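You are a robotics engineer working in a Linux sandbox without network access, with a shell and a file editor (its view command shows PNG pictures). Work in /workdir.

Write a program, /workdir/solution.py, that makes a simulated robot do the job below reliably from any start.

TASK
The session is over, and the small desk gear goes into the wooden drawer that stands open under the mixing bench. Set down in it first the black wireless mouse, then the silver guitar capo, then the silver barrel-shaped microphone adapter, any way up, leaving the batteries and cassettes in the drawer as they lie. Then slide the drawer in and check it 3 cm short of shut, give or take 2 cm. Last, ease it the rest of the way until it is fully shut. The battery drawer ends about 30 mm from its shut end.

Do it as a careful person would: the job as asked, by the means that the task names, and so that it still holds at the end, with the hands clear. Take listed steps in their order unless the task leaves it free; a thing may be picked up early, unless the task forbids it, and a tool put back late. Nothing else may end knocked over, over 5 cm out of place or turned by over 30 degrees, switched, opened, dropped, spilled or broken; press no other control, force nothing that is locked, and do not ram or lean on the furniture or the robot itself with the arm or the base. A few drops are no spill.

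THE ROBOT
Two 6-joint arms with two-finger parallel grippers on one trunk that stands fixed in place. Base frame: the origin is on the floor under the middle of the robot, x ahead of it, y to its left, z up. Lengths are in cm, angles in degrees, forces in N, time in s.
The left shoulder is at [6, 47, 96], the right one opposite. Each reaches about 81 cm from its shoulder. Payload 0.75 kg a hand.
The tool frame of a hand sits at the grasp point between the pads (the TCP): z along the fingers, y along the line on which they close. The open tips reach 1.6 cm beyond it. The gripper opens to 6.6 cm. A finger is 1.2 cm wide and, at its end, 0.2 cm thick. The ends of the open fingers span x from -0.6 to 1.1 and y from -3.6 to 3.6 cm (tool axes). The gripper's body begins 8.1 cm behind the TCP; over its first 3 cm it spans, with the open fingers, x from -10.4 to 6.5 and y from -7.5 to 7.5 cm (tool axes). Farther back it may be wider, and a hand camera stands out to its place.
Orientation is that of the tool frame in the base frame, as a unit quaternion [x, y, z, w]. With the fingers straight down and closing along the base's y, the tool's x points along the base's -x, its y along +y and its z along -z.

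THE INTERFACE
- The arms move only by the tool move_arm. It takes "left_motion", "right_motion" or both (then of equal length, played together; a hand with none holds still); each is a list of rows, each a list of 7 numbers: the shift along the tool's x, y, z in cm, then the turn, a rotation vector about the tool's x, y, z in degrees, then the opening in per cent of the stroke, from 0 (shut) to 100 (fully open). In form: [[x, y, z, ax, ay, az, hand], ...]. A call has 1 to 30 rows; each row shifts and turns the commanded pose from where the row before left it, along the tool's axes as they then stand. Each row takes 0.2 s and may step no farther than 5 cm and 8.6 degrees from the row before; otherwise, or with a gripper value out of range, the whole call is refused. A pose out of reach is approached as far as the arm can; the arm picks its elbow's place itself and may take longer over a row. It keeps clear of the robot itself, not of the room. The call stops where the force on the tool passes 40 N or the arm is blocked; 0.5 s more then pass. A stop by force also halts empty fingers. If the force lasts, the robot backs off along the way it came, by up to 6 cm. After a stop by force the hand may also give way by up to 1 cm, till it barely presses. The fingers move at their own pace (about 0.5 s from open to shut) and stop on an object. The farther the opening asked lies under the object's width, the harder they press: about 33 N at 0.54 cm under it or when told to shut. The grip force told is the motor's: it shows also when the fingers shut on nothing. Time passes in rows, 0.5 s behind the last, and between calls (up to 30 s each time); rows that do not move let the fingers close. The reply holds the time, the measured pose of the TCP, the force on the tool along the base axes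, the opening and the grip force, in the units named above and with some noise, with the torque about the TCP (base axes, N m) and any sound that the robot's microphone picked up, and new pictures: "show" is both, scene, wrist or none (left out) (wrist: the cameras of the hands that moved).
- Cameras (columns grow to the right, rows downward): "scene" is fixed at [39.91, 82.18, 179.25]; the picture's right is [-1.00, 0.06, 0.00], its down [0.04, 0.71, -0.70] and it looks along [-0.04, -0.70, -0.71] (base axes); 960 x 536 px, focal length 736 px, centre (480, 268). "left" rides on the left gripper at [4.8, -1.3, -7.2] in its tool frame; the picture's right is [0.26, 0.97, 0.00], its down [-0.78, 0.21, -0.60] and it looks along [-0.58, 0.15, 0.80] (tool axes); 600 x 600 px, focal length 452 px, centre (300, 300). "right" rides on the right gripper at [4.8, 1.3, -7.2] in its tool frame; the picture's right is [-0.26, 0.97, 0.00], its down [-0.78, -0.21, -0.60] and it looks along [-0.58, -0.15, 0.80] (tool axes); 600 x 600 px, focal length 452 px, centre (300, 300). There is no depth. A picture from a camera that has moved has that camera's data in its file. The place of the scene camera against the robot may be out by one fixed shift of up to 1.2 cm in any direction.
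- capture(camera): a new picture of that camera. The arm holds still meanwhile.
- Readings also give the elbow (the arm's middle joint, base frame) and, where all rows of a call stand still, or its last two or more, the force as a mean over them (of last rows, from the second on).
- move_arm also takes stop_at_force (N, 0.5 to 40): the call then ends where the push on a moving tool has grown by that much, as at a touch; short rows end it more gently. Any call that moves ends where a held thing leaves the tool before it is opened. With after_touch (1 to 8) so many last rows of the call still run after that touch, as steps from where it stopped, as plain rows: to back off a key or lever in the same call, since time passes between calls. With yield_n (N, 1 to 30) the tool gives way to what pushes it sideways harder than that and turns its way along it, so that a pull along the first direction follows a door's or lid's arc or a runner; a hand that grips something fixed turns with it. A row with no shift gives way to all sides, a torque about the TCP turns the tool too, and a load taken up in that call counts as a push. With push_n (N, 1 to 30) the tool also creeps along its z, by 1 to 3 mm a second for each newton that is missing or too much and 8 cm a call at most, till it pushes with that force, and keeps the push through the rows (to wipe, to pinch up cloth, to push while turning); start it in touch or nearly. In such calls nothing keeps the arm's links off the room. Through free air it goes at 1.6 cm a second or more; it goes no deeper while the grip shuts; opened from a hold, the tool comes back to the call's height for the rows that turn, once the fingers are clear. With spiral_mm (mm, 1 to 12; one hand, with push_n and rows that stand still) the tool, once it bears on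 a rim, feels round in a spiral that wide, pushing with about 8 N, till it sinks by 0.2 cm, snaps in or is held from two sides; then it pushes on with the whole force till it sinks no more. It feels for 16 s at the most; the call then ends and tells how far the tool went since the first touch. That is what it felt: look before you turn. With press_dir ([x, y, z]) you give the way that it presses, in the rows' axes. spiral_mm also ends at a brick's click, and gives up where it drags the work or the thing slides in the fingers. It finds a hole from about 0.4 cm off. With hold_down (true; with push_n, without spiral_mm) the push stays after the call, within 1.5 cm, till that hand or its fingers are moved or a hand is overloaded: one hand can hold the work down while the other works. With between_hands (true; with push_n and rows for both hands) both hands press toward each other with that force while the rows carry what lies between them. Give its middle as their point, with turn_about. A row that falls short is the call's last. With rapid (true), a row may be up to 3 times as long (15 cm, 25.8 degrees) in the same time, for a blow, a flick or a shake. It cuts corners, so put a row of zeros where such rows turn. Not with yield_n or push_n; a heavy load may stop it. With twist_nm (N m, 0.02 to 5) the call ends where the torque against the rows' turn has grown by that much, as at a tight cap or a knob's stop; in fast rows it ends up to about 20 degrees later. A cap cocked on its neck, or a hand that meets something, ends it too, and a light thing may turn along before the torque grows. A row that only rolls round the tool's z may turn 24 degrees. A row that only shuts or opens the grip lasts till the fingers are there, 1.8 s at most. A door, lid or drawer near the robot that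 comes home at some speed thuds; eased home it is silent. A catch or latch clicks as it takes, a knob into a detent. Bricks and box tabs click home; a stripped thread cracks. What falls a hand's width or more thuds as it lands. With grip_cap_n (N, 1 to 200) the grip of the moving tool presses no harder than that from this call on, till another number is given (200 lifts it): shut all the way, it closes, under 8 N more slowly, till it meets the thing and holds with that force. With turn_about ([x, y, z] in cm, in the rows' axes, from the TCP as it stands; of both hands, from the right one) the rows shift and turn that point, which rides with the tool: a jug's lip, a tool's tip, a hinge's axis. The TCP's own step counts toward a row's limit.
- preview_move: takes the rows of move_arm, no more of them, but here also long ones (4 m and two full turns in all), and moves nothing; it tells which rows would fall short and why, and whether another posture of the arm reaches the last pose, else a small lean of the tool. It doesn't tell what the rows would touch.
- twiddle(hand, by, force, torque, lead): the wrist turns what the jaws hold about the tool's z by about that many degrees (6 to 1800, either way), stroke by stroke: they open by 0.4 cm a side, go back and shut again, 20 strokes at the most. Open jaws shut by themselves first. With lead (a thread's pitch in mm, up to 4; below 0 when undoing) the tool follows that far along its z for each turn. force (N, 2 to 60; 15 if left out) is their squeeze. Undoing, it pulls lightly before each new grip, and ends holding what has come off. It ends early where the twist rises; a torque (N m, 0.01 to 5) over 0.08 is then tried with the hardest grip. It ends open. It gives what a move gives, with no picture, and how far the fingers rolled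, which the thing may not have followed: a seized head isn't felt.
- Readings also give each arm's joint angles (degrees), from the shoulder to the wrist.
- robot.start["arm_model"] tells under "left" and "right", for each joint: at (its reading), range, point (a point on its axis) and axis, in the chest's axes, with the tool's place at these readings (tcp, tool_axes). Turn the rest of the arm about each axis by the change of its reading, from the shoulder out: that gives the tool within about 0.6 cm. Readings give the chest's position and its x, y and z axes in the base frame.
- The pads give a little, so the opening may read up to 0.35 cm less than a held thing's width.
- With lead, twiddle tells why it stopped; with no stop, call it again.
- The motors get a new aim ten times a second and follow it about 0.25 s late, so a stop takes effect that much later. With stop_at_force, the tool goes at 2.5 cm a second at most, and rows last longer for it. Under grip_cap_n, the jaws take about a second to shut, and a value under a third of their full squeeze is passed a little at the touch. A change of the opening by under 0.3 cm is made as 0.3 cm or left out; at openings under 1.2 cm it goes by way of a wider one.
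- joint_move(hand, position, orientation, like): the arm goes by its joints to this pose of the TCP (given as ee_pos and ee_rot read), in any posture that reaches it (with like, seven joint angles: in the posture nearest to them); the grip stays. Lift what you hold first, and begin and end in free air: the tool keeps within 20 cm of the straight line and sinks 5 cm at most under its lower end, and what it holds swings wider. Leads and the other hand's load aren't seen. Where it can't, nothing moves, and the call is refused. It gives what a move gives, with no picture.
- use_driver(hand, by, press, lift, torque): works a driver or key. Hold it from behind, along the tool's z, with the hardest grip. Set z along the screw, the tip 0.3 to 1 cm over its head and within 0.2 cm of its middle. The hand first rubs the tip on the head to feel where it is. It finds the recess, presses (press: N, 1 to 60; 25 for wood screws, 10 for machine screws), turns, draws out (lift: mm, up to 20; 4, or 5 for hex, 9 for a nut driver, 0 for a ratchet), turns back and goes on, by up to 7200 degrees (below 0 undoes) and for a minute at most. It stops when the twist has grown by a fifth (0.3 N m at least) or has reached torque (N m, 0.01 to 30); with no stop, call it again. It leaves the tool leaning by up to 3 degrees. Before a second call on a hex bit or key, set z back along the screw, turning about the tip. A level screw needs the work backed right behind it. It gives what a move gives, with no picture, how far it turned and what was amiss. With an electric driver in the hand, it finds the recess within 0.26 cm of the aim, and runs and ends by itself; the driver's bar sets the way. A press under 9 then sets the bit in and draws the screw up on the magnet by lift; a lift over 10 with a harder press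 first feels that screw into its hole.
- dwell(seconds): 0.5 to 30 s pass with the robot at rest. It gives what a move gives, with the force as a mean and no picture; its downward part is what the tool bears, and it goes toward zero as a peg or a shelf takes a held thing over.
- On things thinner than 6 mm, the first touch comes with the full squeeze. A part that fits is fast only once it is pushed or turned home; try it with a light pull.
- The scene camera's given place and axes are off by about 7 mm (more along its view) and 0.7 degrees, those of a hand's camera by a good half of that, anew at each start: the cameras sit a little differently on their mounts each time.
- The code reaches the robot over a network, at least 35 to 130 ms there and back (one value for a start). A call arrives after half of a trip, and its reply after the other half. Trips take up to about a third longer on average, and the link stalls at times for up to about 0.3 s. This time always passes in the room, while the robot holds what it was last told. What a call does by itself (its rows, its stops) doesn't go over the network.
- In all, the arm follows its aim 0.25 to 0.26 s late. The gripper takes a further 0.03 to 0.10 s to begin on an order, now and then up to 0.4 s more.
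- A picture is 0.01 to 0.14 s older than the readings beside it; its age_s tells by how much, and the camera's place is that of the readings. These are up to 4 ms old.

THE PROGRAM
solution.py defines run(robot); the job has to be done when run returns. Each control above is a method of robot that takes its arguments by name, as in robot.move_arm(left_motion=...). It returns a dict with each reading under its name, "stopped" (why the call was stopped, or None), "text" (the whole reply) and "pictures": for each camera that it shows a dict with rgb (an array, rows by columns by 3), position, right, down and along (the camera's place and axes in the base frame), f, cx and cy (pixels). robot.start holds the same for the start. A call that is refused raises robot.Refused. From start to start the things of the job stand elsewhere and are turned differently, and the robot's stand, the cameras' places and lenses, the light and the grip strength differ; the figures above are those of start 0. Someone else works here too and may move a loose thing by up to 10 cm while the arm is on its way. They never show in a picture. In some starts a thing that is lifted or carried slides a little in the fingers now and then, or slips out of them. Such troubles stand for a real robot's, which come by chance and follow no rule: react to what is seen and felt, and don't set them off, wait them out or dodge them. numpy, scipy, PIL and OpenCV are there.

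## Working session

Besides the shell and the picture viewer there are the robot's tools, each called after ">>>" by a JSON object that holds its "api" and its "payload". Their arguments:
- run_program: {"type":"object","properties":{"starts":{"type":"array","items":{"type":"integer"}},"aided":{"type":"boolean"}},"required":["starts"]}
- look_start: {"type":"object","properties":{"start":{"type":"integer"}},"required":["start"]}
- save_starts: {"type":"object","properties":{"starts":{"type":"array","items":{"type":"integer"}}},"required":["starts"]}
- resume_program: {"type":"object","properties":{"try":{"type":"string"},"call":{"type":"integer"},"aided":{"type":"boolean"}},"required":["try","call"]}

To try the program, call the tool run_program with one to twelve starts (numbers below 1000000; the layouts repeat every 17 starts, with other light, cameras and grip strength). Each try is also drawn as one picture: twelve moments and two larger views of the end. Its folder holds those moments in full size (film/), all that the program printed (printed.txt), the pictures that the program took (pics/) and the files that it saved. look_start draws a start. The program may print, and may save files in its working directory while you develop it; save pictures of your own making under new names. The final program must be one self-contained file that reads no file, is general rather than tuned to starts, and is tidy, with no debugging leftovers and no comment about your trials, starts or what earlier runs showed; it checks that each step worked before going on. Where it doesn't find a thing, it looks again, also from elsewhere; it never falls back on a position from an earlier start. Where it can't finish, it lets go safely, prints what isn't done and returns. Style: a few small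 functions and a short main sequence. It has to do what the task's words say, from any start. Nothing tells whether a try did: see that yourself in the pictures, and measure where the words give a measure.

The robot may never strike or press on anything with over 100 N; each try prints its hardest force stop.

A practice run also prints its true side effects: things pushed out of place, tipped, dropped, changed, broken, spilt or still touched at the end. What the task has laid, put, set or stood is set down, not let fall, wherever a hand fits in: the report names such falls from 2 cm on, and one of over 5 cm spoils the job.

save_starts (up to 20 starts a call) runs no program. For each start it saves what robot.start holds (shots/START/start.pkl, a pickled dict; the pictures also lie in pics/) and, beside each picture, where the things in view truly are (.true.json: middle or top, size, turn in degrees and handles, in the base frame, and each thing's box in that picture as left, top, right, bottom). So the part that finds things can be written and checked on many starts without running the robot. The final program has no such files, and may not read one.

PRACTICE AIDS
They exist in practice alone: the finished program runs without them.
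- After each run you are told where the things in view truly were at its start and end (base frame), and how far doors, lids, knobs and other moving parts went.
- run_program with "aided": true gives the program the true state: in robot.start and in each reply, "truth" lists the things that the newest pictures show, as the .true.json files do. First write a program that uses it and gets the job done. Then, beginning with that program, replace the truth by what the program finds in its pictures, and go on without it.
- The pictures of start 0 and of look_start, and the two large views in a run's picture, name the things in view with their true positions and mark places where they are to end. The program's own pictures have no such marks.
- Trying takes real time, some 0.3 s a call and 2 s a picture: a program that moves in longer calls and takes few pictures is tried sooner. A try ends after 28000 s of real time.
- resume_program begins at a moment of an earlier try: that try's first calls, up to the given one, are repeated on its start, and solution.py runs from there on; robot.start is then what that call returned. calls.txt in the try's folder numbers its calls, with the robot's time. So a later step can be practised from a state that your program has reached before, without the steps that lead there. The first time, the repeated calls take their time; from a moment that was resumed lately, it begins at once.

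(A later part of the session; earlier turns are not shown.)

>>> {"api": "run_program", "payload": {"starts": [70,71,72,73,74,75]}}

```text
start 70: the program ran to its end; ended at 528 s after 255 calls; force stops 0; side effects: none; picture: runs/015_start70/film.png
truly, at the start (base frame, cm): wireless mouse middle [59.4, 16.9, 85.5], turned -87.0 degrees; battery drawer tray top [49.8, 12.0, 71.6], turned -90.0 degrees; guitar capo middle [68.5, 16.6, 84.6], turned -97.0 degrees; microphone barrel adapter middle [60.1, -7.8, 84.9], turned 156.0 degrees; battery drawer middle [44.0, 12.0, 73.6], slid to 22.0 (shut 0.0, open 30.0); rechargeable cell middle [34.7, 21.3, 72.3], turned -90.0 degrees; rechargeable cell middle [37.9, 21.2, 72.3], turned -81.0 degrees; rechargeable cell middle [34.8, 27.7, 72.3], turned -94.0 degrees; rechargeable cell middle [41.5, 21.3, 72.3], turned -94.0 degrees; rechargeable cell middle [38.2, 28.2, 72.3], turned -101.0 degrees; rechargeable cell middle [41.4, 28.0, 72.3], turned -85.0 degrees; rechargeable cell middle [37.9, 14.3, 72.3], turned -81.0 degrees; rechargeable cell middle [34.5, 13.8, 72.3], turned -81.0 degrees; rechargeable cell middle [44.4, 21.2, 72.3], turned -99.0 degrees; rechargeable cell middle [41.0, 14.0, 72.3], turned -93.0 degrees; rechargeable cell middle [44.7, 27.9, 72.3], turned -81.0 degrees
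truly, at the end (base frame, cm): battery drawer middle [66.0, 12.0, 73.6], slid to -0.0 (shut 0.0, open 30.0); arranger keyboard octave two g key middle [38.1, -50.3, 74.3], turned to -0.0 degrees (shut 0.0, open 3.0); arranger keyboard octave two a key middle [38.1, -52.6, 74.3], turned to -0.0 degrees (shut 0.0, open 3.0); arranger keyboard octave two f key middle [38.7, -47.9, 74.3], turned to -0.0 degrees (shut 0.0, open 3.0); arranger keyboard octave two f sharp key middle [41.7, -49.2, 75.2], turned to -0.0 degrees (shut 0.0, open 3.0); arranger keyboard octave two g sharp key middle [41.7, -51.4, 75.2], turned to -0.0 degrees (shut 0.0, open 3.0); arranger keyboard octave two e key middle [38.7, -46.0, 74.3], turned to -0.0 degrees (shut 0.0, open 3.0); arranger keyboard octave two a sharp key middle [41.7, -53.7, 75.2], turned to -0.0 degrees (shut 0.0, open 3.0); arranger keyboard octave two b key middle [38.7, -54.9, 74.3], turned to -0.0 degrees (shut 0.0, open 3.0); arranger keyboard octave two d key middle [38.1, -43.6, 74.3], turned to -0.0 degrees (shut 0.0, open 3.0); mini keyboard octave three f key middle [43.5, -65.7, 79.3], turned to -0.0 degrees (shut 0.0, open 3.0); arranger keyboard octave two d sharp key middle [41.7, -44.7, 75.2], turned to -0.0 degrees (shut 0.0, open 3.0); arranger keyboard octave three c key middle [38.7, -56.9, 74.3], turned to -0.0 degrees (shut 0.0, open 3.0); arranger keyboard octave two c sharp key middle [41.7, -42.5, 75.2], turned to -0.0 degrees (shut 0.0, open 3.0); arranger keyboard octave three d key middle [38.1, -59.3, 74.3], turned to -0.0 degrees (shut 0.0, open 3.0); arranger keyboard octave three c sharp key middle [41.7, -58.1, 75.2], turned to -0.0 degrees (shut 0.0, open 3.0)
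truly, parts that move: battery drawer slides from 0 (shut) to 300 (open) mm: 220 at the start, -0 to 220 on the way, -0 at the end; arranger keyboard pitch bend lever turns from 0 (shut) to 42 (open) degrees: -0 at the start, -0 to -0 on the way, -0 at the end; arranger keyboard playback button slides from 0 (shut) to 3 (open) mm: -0 at the start, -0 to -0 on the way, -0 at the end; recorder record button slides from 0 (shut) to 3 (open) mm: -0 at the start, -0 to -0 on the way, -0 at the end; arranger keyboard octave two f key turns from 0 (shut) to 3 (open) degrees: -0 at the start, -0 to -0 on the way, -0 at the end; arranger keyboard octave two f sharp key turns from 0 (shut) to 3 (open) degrees: -0 at the start, -0 to -0 on the way, -0 at the end; arranger keyboard octave two g sharp key turns from 0 (shut) to 3 (open) degrees: -0 at the start, -0 to -0 on the way, -0 at the end; arranger keyboard octave two a sharp key turns from 0 (shut) to 3 (open) degrees: -0 at the start, -0 to -0 on the way, -0 at the end
mouse: set down in the drawer
capo: set down in the drawer
adapter: set down in the drawer
drawer: halted 2.2 cm short of shut
drawer: shut

start 71: the program ran to its end; ended at 577 s after 279 calls; force stops 0; side effects: none; picture: runs/015_start71/film.png
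truly, at the start (base frame, cm): wireless mouse middle [60.1, 26.8, 85.5], turned 100.0 degrees; battery drawer tray top [49.8, 2.0, 71.6], turned -90.0 degrees; guitar capo middle [66.3, -7.6, 84.6], turned -168.0 degrees; microphone barrel adapter middle [52.9, -0.4, 84.9], turned -159.0 degrees; battery drawer middle [44.0, 2.0, 73.6], slid to 22.0 (shut 0.0, open 30.0); rechargeable cell middle [34.5, 3.8, 72.3], turned -81.0 degrees; rechargeable cell middle [37.9, 4.3, 72.3], turned -81.0 degrees; rechargeable cell middle [41.0, 4.0, 72.3], turned -93.0 degrees; rechargeable cell middle [44.2, 4.3, 72.3], turned -83.0 degrees; rechargeable cell middle [47.2, 3.8, 72.3], turned -85.0 degrees; rechargeable cell middle [34.7, 11.3, 72.3], turned -90.0 degrees; rechargeable cell middle [37.9, 11.2, 72.3], turned -81.0 degrees; cassette middle [55.9, -10.0, 72.1], turned -88.0 degrees; rechargeable cell middle [34.8, 17.8, 72.3], turned -94.0 degrees; rechargeable cell middle [41.5, 11.3, 72.3], turned -94.0 degrees; rechargeable cell middle [38.2, 18.2, 72.3], turned -101.0 degrees
truly, at the end (base frame, cm): battery drawer middle [66.0, 2.0, 73.6], slid to -0.0 (shut 0.0, open 30.0); arranger keyboard octave two d key middle [38.1, -53.6, 74.3], turned to -0.0 degrees (shut 0.0, open 3.0); arranger keyboard octave two c key middle [38.7, -51.2, 74.3], turned to -0.0 degrees (shut 0.0, open 3.0); arranger keyboard octave two c sharp key middle [41.7, -52.5, 75.2], turned to -0.0 degrees (shut 0.0, open 3.0); arranger keyboard octave two e key middle [38.7, -56.0, 74.3], turned to -0.0 degrees (shut 0.0, open 3.0); arranger keyboard octave two d sharp key middle [41.7, -54.7, 75.2], turned to -0.0 degrees (shut 0.0, open 3.0); arranger keyboard pitch bend lever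 middle [39.0, -45.0, 74.1], turned to -0.0 degrees (shut 0.0, open 42.0); arranger keyboard octave two f key middle [38.7, -57.9, 74.3], turned to -0.0 degrees (shut 0.0, open 3.0); arranger keyboard octave two g key middle [38.1, -60.3, 74.3], turned to -0.0 degrees (shut 0.0, open 3.0); arranger keyboard octave two f sharp key middle [41.7, -59.2, 75.2], turned to -0.0 degrees (shut 0.0, open 3.0); arranger keyboard octave two g sharp key middle [41.7, -61.4, 75.2], turned to -0.0 degrees (shut 0.0, open 3.0); arranger keyboard octave two a key middle [38.1, -62.5, 74.3], turned to -0.0 degrees (shut 0.0, open 3.0); arranger keyboard octave two a sharp key middle [41.7, -63.7, 75.2], turned to -0.0 degrees (shut 0.0, open 3.0); arranger keyboard octave two b key middle [38.7, -64.9, 74.3], turned to -0.0 degrees (shut 0.0, open 3.0); arranger keyboard octave three c key middle [38.7, -66.9, 74.3], turned to -0.0 degrees (shut 0.0, open 3.0); arranger keyboard playback button middle [53.0, -52.3, 76.9], slid to -0.0 (shut 0.0, open 0.3)
truly, parts that move: battery drawer slides from 0 (shut) to 300 (open) mm: 220 at the start, -0 to 220 on the way, -0 at the end; keyboard volume knob turns from 0 (shut) to 270 (open) degrees: 135 at the start, 135 to 135 on the way, 135 at the end; tone channel fader slides from 0 (shut) to 60 (open) mm: 0 at the start, 0 to 0 on the way, 0 at the end; phono channel fader slides from 0 (shut) to 60 (open) mm: 0 at the start, 0 to 0 on the way, 0 at the end; recorder record button slides from 0 (shut) to 3 (open) mm: -0 at the start, -0 to -0 on the way, -0 at the end; tape channel fader slides from 0 (shut) to 60 (open) mm: 0 at the start, 0 to 0 on the way, 0 at the end; arranger keyboard octave two d key turns from 0 (shut) to 3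 (open) degrees: -0 at the start, -0 to -0 on the way, -0 at the end; arranger keyboard octave two c key turns from 0 (shut) to 3 (open) degrees: -0 at the start, -0 to -0 on the way, -0 at the end
mouse: it no longer seems to lie there; looking again
mouse: set down in the drawer
capo: set down in the drawer
adapter: set down in the drawer
drawer: halted 3.3 cm short of shut
drawer: shut

start 72: the program ran to its end; ended at 572 s after 269 calls; force stops 1, the hardest at 40 N; side effects: none; picture: runs/015_start72/film.png
truly, at the start (base frame, cm): wireless mouse middle [62.3, 7.5, 85.5], turned 76.0 degrees; battery drawer tray top [49.8, -18.0, 71.6], turned -90.0 degrees; guitar capo middle [63.7, -18.0, 84.6], turned 126.0 degrees; microphone barrel adapter middle [59.3, -35.9, 84.9], turned -52.0 degrees; battery drawer middle [44.0, -18.0, 73.6], slid to 22.0 (shut 0.0, open 30.0); rechargeable cell middle [34.5, -16.2, 72.3], turned -81.0 degrees; rechargeable cell middle [37.9, -15.7, 72.3], turned -81.0 degrees; rechargeable cell middle [41.0, -16.0, 72.3], turned -93.0 degrees; rechargeable cell middle [44.2, -15.7, 72.3], turned -83.0 degrees; rechargeable cell middle [47.2, -16.2, 72.3], turned -85.0 degrees; cassette middle [55.9, -30.0, 72.1], turned -88.0 degrees; rechargeable cell middle [37.9, -8.8, 72.3], turned -81.0 degrees; adapter drawer middle [66.0, 72.0, 73.6], slid to 0.0 (shut 0.0, open 30.0); rechargeable cell middle [34.7, -8.7, 72.3], turned -90.0 degrees; rechargeable cell middle [41.5, -8.7, 72.3], turned -94.0 degrees; rechargeable cell middle [44.4, -8.8, 72.3], turned -99.0 degrees
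truly, at the end (base frame, cm): wireless mouse middle [66.6, -27.1, 73.1], turned 35.0 degrees; battery drawer middle [66.0, -18.0, 73.6], slid to -0.0 (shut 0.0, open 30.0); arranger keyboard pitch bend lever middle [39.0, -65.0, 74.1], turned to -0.0 degrees (shut 0.0, open 42.0); keyboard volume knob middle [53.0, -61.0, 77.4], turned to 135.0 degrees (shut 0.0, open 270.0); arranger keyboard octave two c key middle [38.7, -71.2, 74.3], turned to -0.0 degrees (shut 0.0, open 3.0); arranger keyboard octave two c sharp key middle [41.7, -72.5, 75.2], turned to -0.0 degrees (shut 0.0, open 3.0); arranger keyboard octave two d key middle [38.1, -73.6, 74.3], turned to -0.0 degrees (shut 0.0, open 3.0); arranger keyboard record button middle [53.0, -67.5, 76.9], slid to -0.0 (shut 0.0, open 0.3); arranger keyboard octave two d sharp key middle [41.7, -74.7, 75.2], turned to -0.0 degrees (shut 0.0, open 3.0); arranger keyboard octave two e key middle [38.7, -76.0, 74.3], turned to -0.0 degrees (shut 0.0, open 3.0); arranger keyboard octave two f key middle [38.7, -77.9, 74.3], turned to -0.0 degrees (shut 0.0, open 3.0); arranger keyboard playback button middle [53.0, -72.3, 76.9], slid to -0.0 (shut 0.0, open 0.3); arranger keyboard power button middle [60.0, -61.0, 76.9], slid to -0.0 (shut 0.0, open 0.3); arranger keyboard octave two f sharp key middle [41.7, -79.2, 75.2], turned to -0.0 degrees (shut 0.0, open 3.0)
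truly, parts that move: battery drawer slides from 0 (shut) to 300 (open) mm: 220 at the start, -0 to 220 on the way, -0 at the end; adapter drawer slides from 0 (shut) to 300 (open) mm: 0 at the start, 0 to 0 on the way, 0 at the end; arranger keyboard pitch bend lever turns from 0 (shut) to 42 (open) degrees: -0 at the start, -0 to -0 on the way, -0 at the end; arranger keyboard octave two c key turns from 0 (shut) to 3 (open) degrees: -0 at the start, -0 to -0 on the way, -0 at the end; arranger keyboard octave two c sharp key turns from 0 (shut) to 3 (open) degrees: -0 at the start, -0 to -0 on the way, -0 at the end; arranger keyboard octave two d key turns from 0 (shut) to 3 (open) degrees: -0 at the start, -0 to -0 on the way, -0 at the end; arranger keyboard record button slides from 0 (shut) to 3 (open) mm: -0 at the start, -0 to -0 on the way, -0 at the end; arranger keyboard octave two d sharp key turns from 0 (shut) to 3 (open) degrees: -0 at the start, -0 to -0 on the way, -0 at the end
mouse: set down in the drawer
capo: set down in the drawer
adapter: set down in the drawer
drawer: halted 3.1 cm short of shut
drawer: shut

start 73: the program ran to its end; ended at 561 s after 265 calls; force stops 1, the hardest at 40 N; side effects: none; picture: runs/015_start73/film.png
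truly, at the start (base frame, cm): wireless mouse middle [64.5, 27.3, 85.5], turned 81.0 degrees; battery drawer tray top [49.8, 2.0, 71.6], turned -90.0 degrees; guitar capo middle [59.7, -4.9, 84.6], turned -137.0 degrees; microphone barrel adapter middle [67.7, -14.8, 84.9], turned -112.0 degrees; battery drawer middle [44.0, 2.0, 73.6], slid to 22.0 (shut 0.0, open 30.0); rechargeable cell middle [34.5, 3.8, 72.3], turned -81.0 degrees; rechargeable cell middle [37.9, 4.3, 72.3], turned -81.0 degrees; rechargeable cell middle [41.0, 4.0, 72.3], turned -93.0 degrees; rechargeable cell middle [44.2, 4.3, 72.3], turned -83.0 degrees; rechargeable cell middle [47.2, 3.8, 72.3], turned -85.0 degrees; cassette middle [55.9, -10.1, 72.1], turned -88.0 degrees; rechargeable cell middle [34.7, 11.3, 72.3], turned -90.0 degrees; rechargeable cell middle [37.9, 11.2, 72.3], turned -81.0 degrees; rechargeable cell middle [41.5, 11.3, 72.3], turned -94.0 degrees; rechargeable cell middle [44.4, 11.2, 72.3], turned -99.0 degrees; cassette middle [55.7, 2.4, 72.1], turned -90.0 degrees
truly, at the end (base frame, cm): battery drawer middle [66.0, 2.0, 73.6], slid to -0.0 (shut 0.0, open 30.0); arranger keyboard octave two d key middle [38.1, -53.6, 74.3], turned to -0.0 degrees (shut 0.0, open 3.0); arranger keyboard octave two c key middle [38.7, -51.2, 74.3], turned to -0.0 degrees (shut 0.0, open 3.0); arranger keyboard octave two c sharp key middle [41.7, -52.5, 75.2], turned to -0.0 degrees (shut 0.0, open 3.0); arranger keyboard octave two e key middle [38.7, -56.0, 74.3], turned to -0.0 degrees (shut 0.0, open 3.0); arranger keyboard octave two d sharp key middle [41.7, -54.7, 75.2], turned to -0.0 degrees (shut 0.0, open 3.0); arranger keyboard pitch bend lever middle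 [39.0, -45.0, 74.1], turned to -0.0 degrees (shut 0.0, open 42.0); arranger keyboard octave two f key middle [38.7, -57.9, 74.3], turned to -0.0 degrees (shut 0.0, open 3.0); arranger keyboard octave two g key middle [38.1, -60.3, 74.3], turned to -0.0 degrees (shut 0.0, open 3.0); arranger keyboard octave two f sharp key middle [41.7, -59.2, 75.2], turned to -0.0 degrees (shut 0.0, open 3.0); arranger keyboard octave two g sharp key middle [41.7, -61.4, 75.2], turned to -0.0 degrees (shut 0.0, open 3.0); arranger keyboard octave two a key middle [38.1, -62.6, 74.3], turned to -0.0 degrees (shut 0.0, open 3.0); arranger keyboard octave two a sharp key middle [41.7, -63.7, 75.2], turned to -0.0 degrees (shut 0.0, open 3.0); arranger keyboard octave two b key middle [38.7, -64.9, 74.3], turned to -0.0 degrees (shut 0.0, open 3.0); arranger keyboard octave three c key middle [38.7, -66.9, 74.3], turned to -0.0 degrees (shut 0.0, open 3.0); arranger keyboard playback button middle [53.0, -52.3, 76.9], slid to -0.0 (shut 0.0, open 0.3)
truly, parts that move: battery drawer slides from 0 (shut) to 300 (open) mm: 220 at the start, -0 to 220 on the way, -0 at the end; arranger keyboard octave two d key turns from 0 (shut) to 3 (open) degrees: -0 at the start, -0 to -0 on the way, -0 at the end; arranger keyboard octave two c key turns from 0 (shut) to 3 (open) degrees: -0 at the start, -0 to -0 on the way, -0 at the end; arranger keyboard octave two c sharp key turns from 0 (shut) to 3 (open) degrees: -0 at the start, -0 to -0 on the way, -0 at the end; arranger keyboard octave two d sharp key turns from 0 (shut) to 3 (open) degrees: -0 at the start, -0 to -0 on the way, -0 at the end; arranger keyboard octave two e key turns from 0 (shut) to 3 (open) degrees: -0 at the start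, -0 to -0 on the way, -0 at the end; arranger keyboard pitch bend lever turns from 0 (shut) to 42 (open) degrees: -0 at the start, -0 to -0 on the way, -0 at the end; arranger keyboard octave two f key turns from 0 (shut) to 3 (open) degrees: -0 at the start, -0 to -0 on the way, -0 at the end
mouse: it no longer seems to lie there; looking again
mouse: set down in the drawer
capo: set down in the drawer
adapter: set down in the drawer
drawer: halted 3.0 cm short of shut
drawer: shut

start 74: the program ran to its end; ended at 503 s after 245 calls; force stops 0; side effects: none; picture: runs/015_start74/film.png
truly, at the start (base frame, cm): wireless mouse middle [69.0, 18.1, 85.5], turned -108.0 degrees; battery drawer tray top [54.8, 2.0, 71.6], turned -90.0 degrees; guitar capo middle [64.9, -10.5, 84.6], turned -145.0 degrees; microphone barrel adapter middle [61.4, -20.2, 84.9], turned 13.0 degrees; battery drawer middle [49.0, 2.0, 73.6], slid to 22.0 (shut 0.0, open 30.0); rechargeable cell middle [39.5, 3.8, 72.3], turned -81.0 degrees; rechargeable cell middle [42.9, 4.3, 72.3], turned -81.0 degrees; rechargeable cell middle [46.0, 4.0, 72.3], turned -93.0 degrees; rechargeable cell middle [49.2, 4.3, 72.3], turned -83.0 degrees; rechargeable cell middle [39.7, 11.3, 72.3], turned -90.0 degrees; rechargeable cell middle [52.2, 3.8, 72.3], turned -85.0 degrees; rechargeable cell middle [42.9, 11.2, 72.3], turned -81.0 degrees; cassette middle [60.9, -10.0, 72.1], turned -88.0 degrees
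truly, at the end (base frame, cm): battery drawer middle [71.0, 2.0, 73.6], slid to -0.0 (shut 0.0, open 30.0); arranger keyboard octave two d key middle [43.1, -53.6, 74.3], turned to -0.0 degrees (shut 0.0, open 3.0); arranger keyboard octave two c key middle [43.7, -51.2, 74.3], turned to -0.0 degrees (shut 0.0, open 3.0); arranger keyboard octave two e key middle [43.7, -56.0, 74.3], turned to -0.0 degrees (shut 0.0, open 3.0); arranger keyboard octave two c sharp key middle [46.7, -52.5, 75.2], turned to -0.0 degrees (shut 0.0, open 3.0); arranger keyboard pitch bend lever middle [44.0, -45.0, 74.1], turned to -0.0 degrees (shut 0.0, open 42.0); arranger keyboard octave two d sharp key middle [46.7, -54.7, 75.2], turned to -0.0 degrees (shut 0.0, open 3.0); arranger keyboard octave two f key middle [43.7, -57.9, 74.3], turned to -0.0 degrees (shut 0.0, open 3.0); arranger keyboard octave two g key middle [43.1, -60.3, 74.3], turned to -0.0 degrees (shut 0.0, open 3.0); arranger keyboard octave two f sharp key middle [46.7, -59.2, 75.2], turned to -0.0 degrees (shut 0.0, open 3.0); arranger keyboard octave two a key middle [43.1, -62.5, 74.3], turned to -0.0 degrees (shut 0.0, open 3.0); arranger keyboard octave two g sharp key middle [46.7, -61.4, 75.2], turned to -0.0 degrees (shut 0.0, open 3.0); arranger keyboard octave two b key middle [43.7, -64.9, 74.3], turned to -0.0 degrees (shut 0.0, open 3.0); arranger keyboard octave two a sharp key middle [46.7, -63.7, 75.2], turned to -0.0 degrees (shut 0.0, open 3.0); arranger keyboard octave three c key middle [43.7, -66.9, 74.3], turned to -0.0 degrees (shut 0.0, open 3.0); arranger keyboard octave three d key middle [43.1, -69.2, 74.3], turned to -0.0 degrees (shut 0.0, open 3.0)
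truly, parts that move: battery drawer slides from 0 (shut) to 300 (open) mm: 220 at the start, -0 to 220.2 on the way, -0 at the end; arranger keyboard octave two c key turns from 0 (shut) to 3 (open) degrees: -0 at the start, -0 to -0 on the way, -0 at the end; arranger keyboard octave two d key turns from 0 (shut) to 3 (open) degrees: -0 at the start, -0 to -0 on the way, -0 at the end; arranger keyboard pitch bend lever turns from 0 (shut) to 42 (open) degrees: -0 at the start, -0 to -0 on the way, -0 at the end; arranger keyboard octave two c sharp key turns from 0 (shut) to 3 (open) degrees: -0 at the start, -0 to -0 on the way, -0 at the end; arranger keyboard octave two e key turns from 0 (shut) to 3 (open) degrees: -0 at the start, -0 to -0 on the way, -0 at the end; arranger keyboard octave two d sharp key turns from 0 (shut) to 3 (open) degrees: -0 at the start, -0 to -0 on the way, -0 at the end; arranger keyboard octave two f key turns from 0 (shut) to 3 (open) degrees: -0 at the start, -0 to -0 on the way, -0 at the end
mouse: set down in the drawer
capo: set down in the drawer
adapter: set down in the drawer
drawer: halted 3.2 cm short of shut
drawer: shut

start 75: the program ran to its end; ended at 623 s after 296 calls; force stops 1, the hardest at 50 N; side effects: none; picture: runs/015_start75/film.png
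truly, at the start (base frame, cm): wireless mouse middle [65.3, 13.3, 85.5], turned -124.0 degrees; battery drawer tray top [59.8, -8.0, 71.6], turned -90.0 degrees; guitar capo middle [66.8, -9.7, 84.6], turned 71.0 degrees; microphone barrel adapter middle [65.3, -19.7, 84.9], turned 169.0 degrees; battery drawer middle [54.0, -8.0, 73.6], slid to 22.0 (shut 0.0, open 30.0); rechargeable cell middle [44.5, -6.2, 72.3], turned -81.0 degrees; rechargeable cell middle [47.9, -5.7, 72.3], turned -81.0 degrees; rechargeable cell middle [51.0, -6.0, 72.3], turned -93.0 degrees; rechargeable cell middle [44.7, 1.3, 72.3], turned -90.0 degrees; rechargeable cell middle [54.2, -5.7, 72.3], turned -83.0 degrees; rechargeable cell middle [47.9, 1.2, 72.3], turned -81.0 degrees; rechargeable cell middle [57.2, -6.2, 72.3], turned -85.0 degrees; rechargeable cell middle [51.5, 1.3, 72.3], turned -94.0 degrees; rechargeable cell middle [54.4, 1.2, 72.3], turned -99.0 degrees; cassette middle [65.9, -20.0, 72.1], turned -88.0 degrees
truly, at the end (base frame, cm): wireless mouse middle [77.2, -22.2, 73.1], turned -165.0 degrees; guitar capo middle [71.4, -15.2, 72.2], turned 87.0 degrees; battery drawer middle [76.0, -8.0, 73.6], slid to -0.0 (shut 0.0, open 30.0); arranger keyboard pitch bend lever middle [49.0, -55.0, 74.1], turned to -0.0 degrees (shut 0.0, open 42.0); arranger keyboard octave two c key middle [48.7, -61.2, 74.3], turned to -0.0 degrees (shut 0.0, open 3.0); arranger keyboard octave two d key middle [48.1, -63.6, 74.3], turned to -0.0 degrees (shut 0.0, open 3.0); arranger keyboard octave two c sharp key middle [51.7, -62.5, 75.2], turned to -0.0 degrees (shut 0.0, open 3.0); arranger keyboard octave two e key middle [48.7, -66.0, 74.3], turned to -0.0 degrees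 (shut 0.0, open 3.0); arranger keyboard octave two d sharp key middle [51.7, -64.7, 75.2], turned to -0.0 degrees (shut 0.0, open 3.0); arranger keyboard octave two f key middle [48.7, -67.9, 74.3], turned to -0.0 degrees (shut 0.0, open 3.0); arranger keyboard octave two g key middle [48.1, -70.3, 74.3], turned to -0.0 degrees (shut 0.0, open 3.0); arranger keyboard octave two f sharp key middle [51.7, -69.2, 75.2], turned to -0.0 degrees (shut 0.0, open 3.0); arranger keyboard octave two a key middle [48.1, -72.5, 74.3], turned to -0.0 degrees (shut 0.0, open 3.0)
truly, parts that move: battery drawer slides from 0 (shut) to 300 (open) mm: 220 at the start, -0 to 220.1 on the way, -0 at the end; arranger keyboard pitch bend lever turns from 0 (shut) to 42 (open) degrees: -0 at the start, -0 to -0 on the way, -0 at the end; arranger keyboard octave two c key turns from 0 (shut) to 3 (open) degrees: -0 at the start, -0 to -0 on the way, -0 at the end; arranger keyboard octave two d key turns from 0 (shut) to 3 (open) degrees: -0 at the start, -0 to -0 on the way, -0 at the end; arranger keyboard octave two c sharp key turns from 0 (shut) to 3 (open) degrees: -0 at the start, -0 to -0 on the way, -0 at the end; arranger keyboard octave two e key turns from 0 (shut) to 3 (open) degrees: -0 at the start, -0 to -0 on the way, -0 at the end; arranger keyboard octave two d sharp key turns from 0 (shut) to 3 (open) degrees: -0 at the start, -0 to -0 on the way, -0 at the end; arranger keyboard octave two f key turns from 0 (shut) to 3 (open) degrees: -0 at the start, -0 to -0 on the way, -0 at the end
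mouse: set down in the drawer
capo: set down in the drawer
adapter: set down in the drawer
drawer: halted 3.4 cm short of shut
drawer: shut
```

View /workdir/runs/015_start70/film.png

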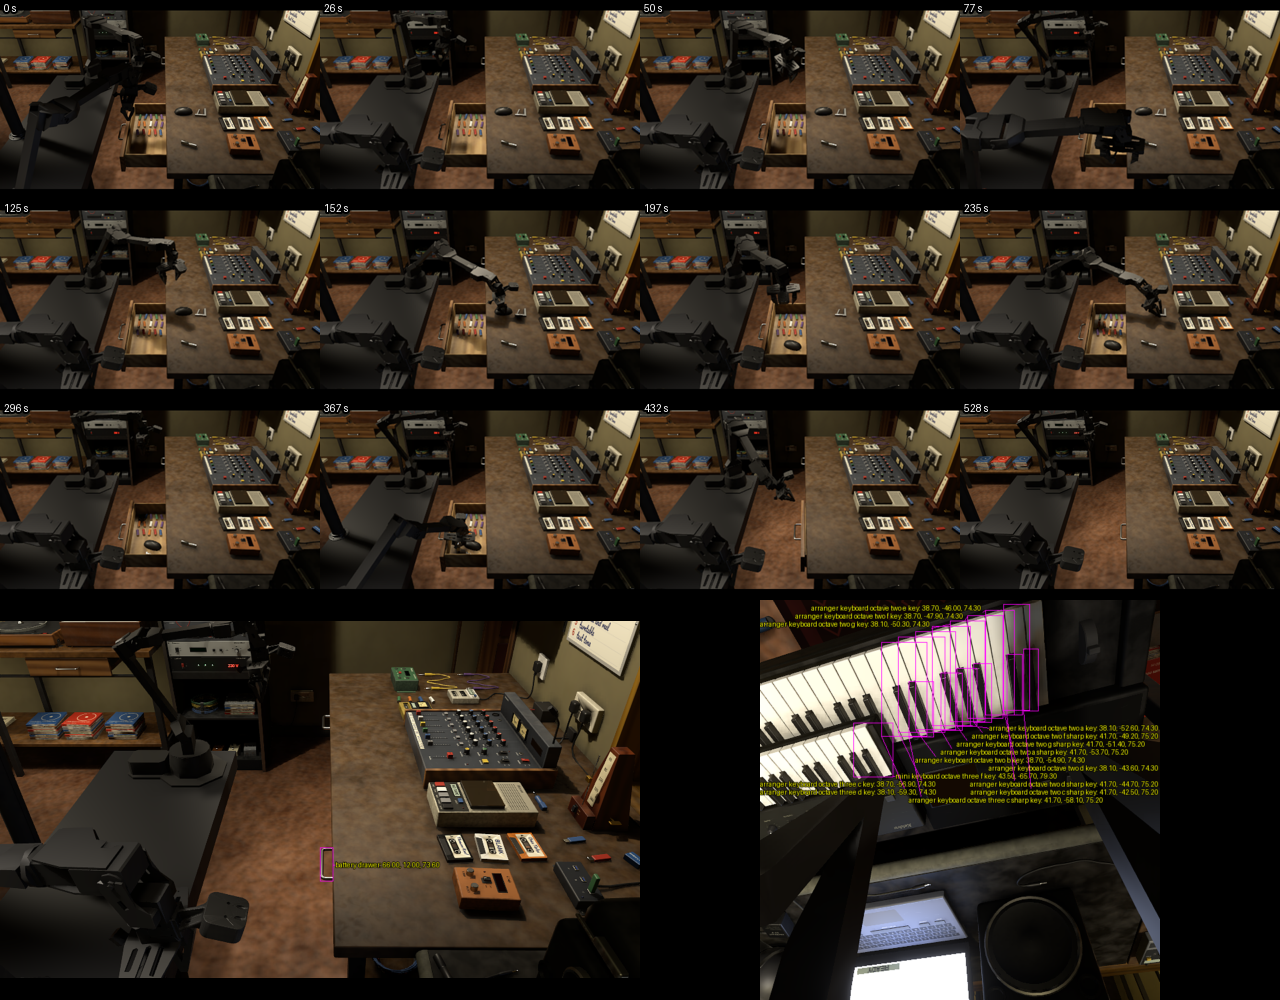

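```bash
cd /workdir; ls runs/015_start70 runs/015_start70/pics | head -60 | tr '\n' ' '; echo; tail -5 runs/015_start70/calls.txt | cut -c1-200
```

```text
runs/015_start70: calls.txt film film.png pics printed.txt solution.py  runs/015_start70/pics: 000_left.json 000_left.png 000_right.json 000_right.png 000_scene.json 000_scene.png 010_left.json 010_left.png 012_left.json 012_left.png 015_left.json 015_left.png 018_left.json 018_left.png 020_left.json 020_left.png 023_left.json 023_left.png 025_left.json 025_left.png 028_left.json 028_left.png 036_right.json 036_right.png 038_right.json 038_right.png 041_right.json 041_right.png 044_right.json 044_right.png 046_right.json 046_right.png 049_right.json 049_right.png 051_right.json 051_right.png 054_right.json 054_right.png 061_left.json 061_left.png 063_left.json 063_left.png 067_left.json 067_left.png 115_left.json 115_left.png 117_left.json 117_left.png 120_left.json 120_left.png 122_left.json 
251 514.1 s capture
252 518.5 s move_arm
253 518.6 s capture
254 525.4 s move_arm
255 527.6 s move_arm
```

>>> {"api": "run_program", "payload": {"starts": [76,77,78,79,80,81,82,83,84,85,86]}}

```text
start 76: the program ran to its end; ended at 542 s after 255 calls; force stops 1, the hardest at 40 N; side effects: none; picture: runs/016_start76/film.png
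truly, at the start (base frame, cm): wireless mouse middle [55.8, 29.5, 85.5], turned -108.0 degrees; battery drawer tray top [49.8, 2.0, 71.6], turned -90.0 degrees; guitar capo middle [64.3, -10.4, 84.6], turned 83.0 degrees; microphone barrel adapter middle [57.1, -18.5, 84.9], turned 80.0 degrees; battery drawer middle [44.0, 2.0, 73.6], slid to 22.0 (shut 0.0, open 30.0); rechargeable cell middle [34.5, 3.8, 72.3], turned -81.0 degrees; rechargeable cell middle [37.9, 4.3, 72.3], turned -81.0 degrees; rechargeable cell middle [41.0, 4.0, 72.3], turned -93.0 degrees; rechargeable cell middle [44.2, 4.3, 72.3], turned -83.0 degrees; rechargeable cell middle [47.2, 3.8, 72.3], turned -85.0 degrees; cassette middle [55.9, -10.0, 72.1], turned -88.0 degrees; rechargeable cell middle [34.7, 11.3, 72.3], turned -90.0 degrees; rechargeable cell middle [37.9, 11.2, 72.3], turned -81.0 degrees; rechargeable cell middle [41.5, 11.3, 72.3], turned -94.0 degrees; rechargeable cell middle [44.4, 11.2, 72.3], turned -99.0 degrees; cassette middle [55.7, 2.4, 72.1], turned -90.0 degrees
truly, at the end (base frame, cm): battery drawer middle [66.0, 2.0, 73.6], slid to -0.0 (shut 0.0, open 30.0); arranger keyboard octave two d key middle [38.1, -53.6, 74.3], turned to -0.0 degrees (shut 0.0, open 3.0); arranger keyboard octave two c key middle [38.7, -51.2, 74.3], turned to -0.0 degrees (shut 0.0, open 3.0); arranger keyboard octave two c sharp key middle [41.7, -52.5, 75.2], turned to -0.0 degrees (shut 0.0, open 3.0); arranger keyboard octave two d sharp key middle [41.7, -54.7, 75.2], turned to -0.0 degrees (shut 0.0, open 3.0); arranger keyboard octave two e key middle [38.7, -56.0, 74.3], turned to -0.0 degrees (shut 0.0, open 3.0); arranger keyboard pitch bend lever middle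 [39.0, -45.0, 74.1], turned to -0.0 degrees (shut 0.0, open 42.0); arranger keyboard octave two f key middle [38.7, -57.9, 74.3], turned to -0.0 degrees (shut 0.0, open 3.0); arranger keyboard octave two f sharp key middle [41.7, -59.2, 75.2], turned to -0.0 degrees (shut 0.0, open 3.0); arranger keyboard octave two g key middle [38.1, -60.3, 74.3], turned to -0.0 degrees (shut 0.0, open 3.0); arranger keyboard octave two g sharp key middle [41.7, -61.4, 75.2], turned to -0.0 degrees (shut 0.0, open 3.0); arranger keyboard octave two a key middle [38.1, -62.5, 74.3], turned to -0.0 degrees (shut 0.0, open 3.0); arranger keyboard octave two a sharp key middle [41.7, -63.7, 75.2], turned to -0.0 degrees (shut 0.0, open 3.0); arranger keyboard octave two b key middle [38.7, -64.9, 74.3], turned to -0.0 degrees (shut 0.0, open 3.0); arranger keyboard octave three c key middle [38.7, -66.9, 74.3], turned to -0.0 degrees (shut 0.0, open 3.0); arranger keyboard playback button middle [53.0, -52.3, 76.9], slid to -0.0 (shut 0.0, open 0.3)
truly, parts that move: battery drawer slides from 0 (shut) to 300 (open) mm: 220 at the start, -0 to 220 on the way, -0 at the end; arranger keyboard octave two c key turns from 0 (shut) to 3 (open) degrees: -0 at the start, -0 to -0 on the way, -0 at the end; arranger keyboard octave two c sharp key turns from 0 (shut) to 3 (open) degrees: -0 at the start, -0 to -0 on the way, -0 at the end; arranger keyboard pitch bend lever turns from 0 (shut) to 42 (open) degrees: -0 at the start, -0 to -0 on the way, -0 at the end; arranger keyboard octave two d key turns from 0 (shut) to 3 (open) degrees: -0 at the start, -0 to -0 on the way, -0 at the end; arranger keyboard octave two d sharp key turns from 0 (shut) to 3 (open) degrees: -0 at the start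, -0 to -0 on the way, -0 at the end; arranger keyboard octave two e key turns from 0 (shut) to 3 (open) degrees: -0 at the start, -0 to -0 on the way, -0 at the end; arranger keyboard octave two f key turns from 0 (shut) to 3 (open) degrees: -0 at the start, -0 to -0 on the way, -0 at the end
mouse: set down in the drawer
capo: set down in the drawer
adapter: set down in the drawer
drawer: halted 3.1 cm short of shut
drawer: shut

start 77: the program ran to its end; ended at 525 s after 254 calls; force stops 2, the hardest at 42 N; side effects: none; picture: runs/016_start77/film.png
truly, at the start (base frame, cm): wireless mouse middle [43.3, 48.9, 85.5], turned -160.0 degrees; battery drawer tray top [55.0, 29.6, 71.6], turned -45.0 degrees; guitar capo middle [69.0, 44.4, 84.6], turned 65.0 degrees; microphone barrel adapter middle [70.6, 27.7, 84.9], turned 145.0 degrees; battery drawer middle [50.9, 25.5, 73.6], slid to 22.0 (shut 0.0, open 30.0); rechargeable cell middle [37.7, 34.9, 72.3], turned -40.0 degrees; rechargeable cell middle [40.2, 37.2, 72.3], turned -36.0 degrees; rechargeable cell middle [35.3, 32.8, 72.3], turned -56.0 degrees; rechargeable cell middle [42.4, 39.3, 72.3], turned -37.0 degrees; rechargeable cell middle [33.2, 30.1, 72.3], turned -49.0 degrees; rechargeable cell middle [42.6, 30.3, 72.3], turned -49.0 degrees; rechargeable cell middle [44.6, 32.2, 72.3], turned -54.0 degrees; rechargeable cell middle [40.1, 27.6, 72.3], turned -36.0 degrees; rechargeable cell middle [47.5, 34.4, 72.3], turned -52.0 degrees; rechargeable cell middle [37.7, 25.4, 72.3], turned -45.0 degrees; cassette middle [50.0, 43.0, 72.1], turned -46.0 degrees
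truly, at the end (base frame, cm): battery drawer middle [66.5, 41.0, 73.6], slid to -0.0 (shut 0.0, open 30.0); tone channel fader middle [49.6, 79.8, 91.1], slid to 0.0 (shut 0.0, open 6.0); phono channel fader middle [46.3, 83.1, 91.1], slid to 0.0 (shut 0.0, open 6.0); recorder record button middle [65.0, 62.7, 89.8], slid to -0.0 (shut 0.0, open 0.3); tape channel fader middle [43.0, 86.4, 91.1], slid to 0.0 (shut 0.0, open 6.0); recorder play button middle [66.9, 60.8, 89.8], slid to -0.0 (shut 0.0, open 0.3); master fader middle [58.7, 77.1, 91.1], slid to 4.5 (shut 0.0, open 6.0); recorder rewind button middle [68.8, 58.9, 89.8], slid to -0.0 (shut 0.0, open 0.3); drums channel fader middle [39.7, 89.7, 91.1], slid to 0.0 (shut 0.0, open 6.0)
truly, parts that move: battery drawer slides from 0 (shut) to 300 (open) mm: 220 at the start, -0 to 220 on the way, -0 at the end; tone channel fader slides from 0 (shut) to 60 (open) mm: 0 at the start, 0 to 0 on the way, 0 at the end; phono channel fader slides from 0 (shut) to 60 (open) mm: 0 at the start, 0 to 0 on the way, 0 at the end; recorder record button slides from 0 (shut) to 3 (open) mm: -0 at the start, -0 to -0 on the way, -0 at the end; tape channel fader slides from 0 (shut) to 60 (open) mm: 0 at the start, 0 to 0 on the way, 0 at the end; recorder play button slides from 0 (shut) to 3 (open) mm: -0 at the start, -0 to -0 on the way, -0 at the end; recorder rewind button slides from 0 (shut) to 3 (open) mm: -0 at the start, -0 to -0 on the way, -0 at the end; recorder fast forward button slides from 0 (shut) to 3 (open) mm: -0 at the start, -0 to -0 on the way, -0 at the end
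mouse: set down in the drawer
capo: set down in the drawer
adapter: set down in the drawer
drawer: halted 2.4 cm short of shut
drawer: shut

start 78: the program ran to its end; ended at 484 s after 213 calls; force stops 0; side effects: guitar capo was let fall 3 cm into its place; picture: runs/016_start78/film.png
truly, at the start (base frame, cm): wireless mouse middle [61.5, 23.8, 85.5], turned -150.0 degrees; battery drawer tray top [49.8, -3.0, 71.6], turned -90.0 degrees; guitar capo middle [66.0, -14.0, 84.6], turned -17.0 degrees; microphone barrel adapter middle [57.0, -17.6, 84.9], turned -122.0 degrees; battery drawer middle [44.0, -3.0, 73.6], slid to 22.0 (shut 0.0, open 30.0); rechargeable cell middle [34.5, -1.2, 72.3], turned -81.0 degrees; rechargeable cell middle [37.9, -0.7, 72.3], turned -81.0 degrees; rechargeable cell middle [41.0, -1.0, 72.3], turned -93.0 degrees; rechargeable cell middle [34.7, 6.3, 72.3], turned -90.0 degrees; rechargeable cell middle [44.2, -0.7, 72.3], turned -83.0 degrees; rechargeable cell middle [37.9, 6.2, 72.3], turned -81.0 degrees; rechargeable cell middle [41.5, 6.3, 72.3], turned -94.0 degrees; rechargeable cell middle [47.2, -1.2, 72.3], turned -85.0 degrees; rechargeable cell middle [44.4, 6.2, 72.3], turned -99.0 degrees; rechargeable cell middle [34.8, 12.8, 72.3], turned -94.0 degrees
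truly, at the end (base frame, cm): wireless mouse middle [41.4, -10.6, 73.1], turned -179.0 degrees; battery drawer tray top [49.8, -3.0, 71.6], turned -90.0 degrees; guitar capo middle [59.1, -16.3, 85.9], turned 13.0 degrees; microphone barrel adapter middle [56.9, -17.9, 84.9], turned -124.0 degrees; battery drawer middle [44.0, -3.0, 73.6], slid to 22.01 (shut 0.0, open 30.0); arranger keyboard pitch bend lever middle [39.0, -50.0, 74.1], turned to -0.0 degrees (shut 0.0, open 42.0); arranger keyboard octave two c key middle [38.7, -56.2, 74.3], turned to -0.0 degrees (shut 0.0, open 3.0); arranger keyboard octave two d key middle [38.1, -58.6, 74.3], turned to -0.0 degrees (shut 0.0, open 3.0); arranger keyboard octave two c sharp key middle [41.7, -57.5, 75.2], turned to -0.0 degrees (shut 0.0, open 3.0); arranger keyboard octave two d sharp key middle [41.7, -59.7, 75.2], turned to -0.0 degrees (shut 0.0, open 3.0); arranger keyboard octave two e key middle [38.7, -61.0, 74.3], turned to -0.0 degrees (shut 0.0, open 3.0); arranger keyboard octave two f key middle [38.7, -62.9, 74.3], turned to -0.0 degrees (shut 0.0, open 3.0); arranger keyboard octave two f sharp key middle [41.7, -64.2, 75.2], turned to -0.0 degrees (shut 0.0, open 3.0); arranger keyboard octave two g key middle [38.1, -65.3, 74.3], turned to -0.0 degrees (shut 0.0, open 3.0); arranger keyboard octave two g sharp key middle [41.7, -66.4, 75.2], turned to -0.0 degrees (shut 0.0, open 3.0); keyboard volume knob middle [53.0, -46.0, 77.4], turned to 135.0 degrees (shut 0.0, open 270.0)
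truly, parts that move: battery drawer slides from 0 (shut) to 300 (open) mm: 220 at the start, 220 to 220.1 on the way, 220.1 at the end; arranger keyboard pitch bend lever turns from 0 (shut) to 42 (open) degrees: -0 at the start, -0 to -0 on the way, -0 at the end; arranger keyboard record button slides from 0 (shut) to 3 (open) mm: -0 at the start, -0 to -0 on the way, -0 at the end; arranger keyboard power button slides from 0 (shut) to 3 (open) mm: -0 at the start, -0 to -0 on the way, -0 at the end; arranger keyboard backing start button slides from 0 (shut) to 3 (open) mm: -0 at the start, -0 to -0 on the way, -0 at the end; tone channel fader slides from 0 (shut) to 60 (open) mm: 0 at the start, 0 to 0 on the way, 0 at the end; phono channel fader slides from 0 (shut) to 60 (open) mm: 0 at the start, 0 to 0 on the way, 0 at the end; tape channel fader slides from 0 (shut) to 60 (open) mm: 0 at the start, 0 to 0 on the way, 0 at the end
mouse: set down in the drawer
capo: it slipped out of the fingers; looking again
Stopped: the capo is not to be seen. Not done: stowing the capo, stowing the adapter, checking the drawer, shutting the drawer.

start 79: the program ran to its end; ended at 550 s after 261 calls; force stops 0; side effects: none; picture: runs/016_start79/film.png
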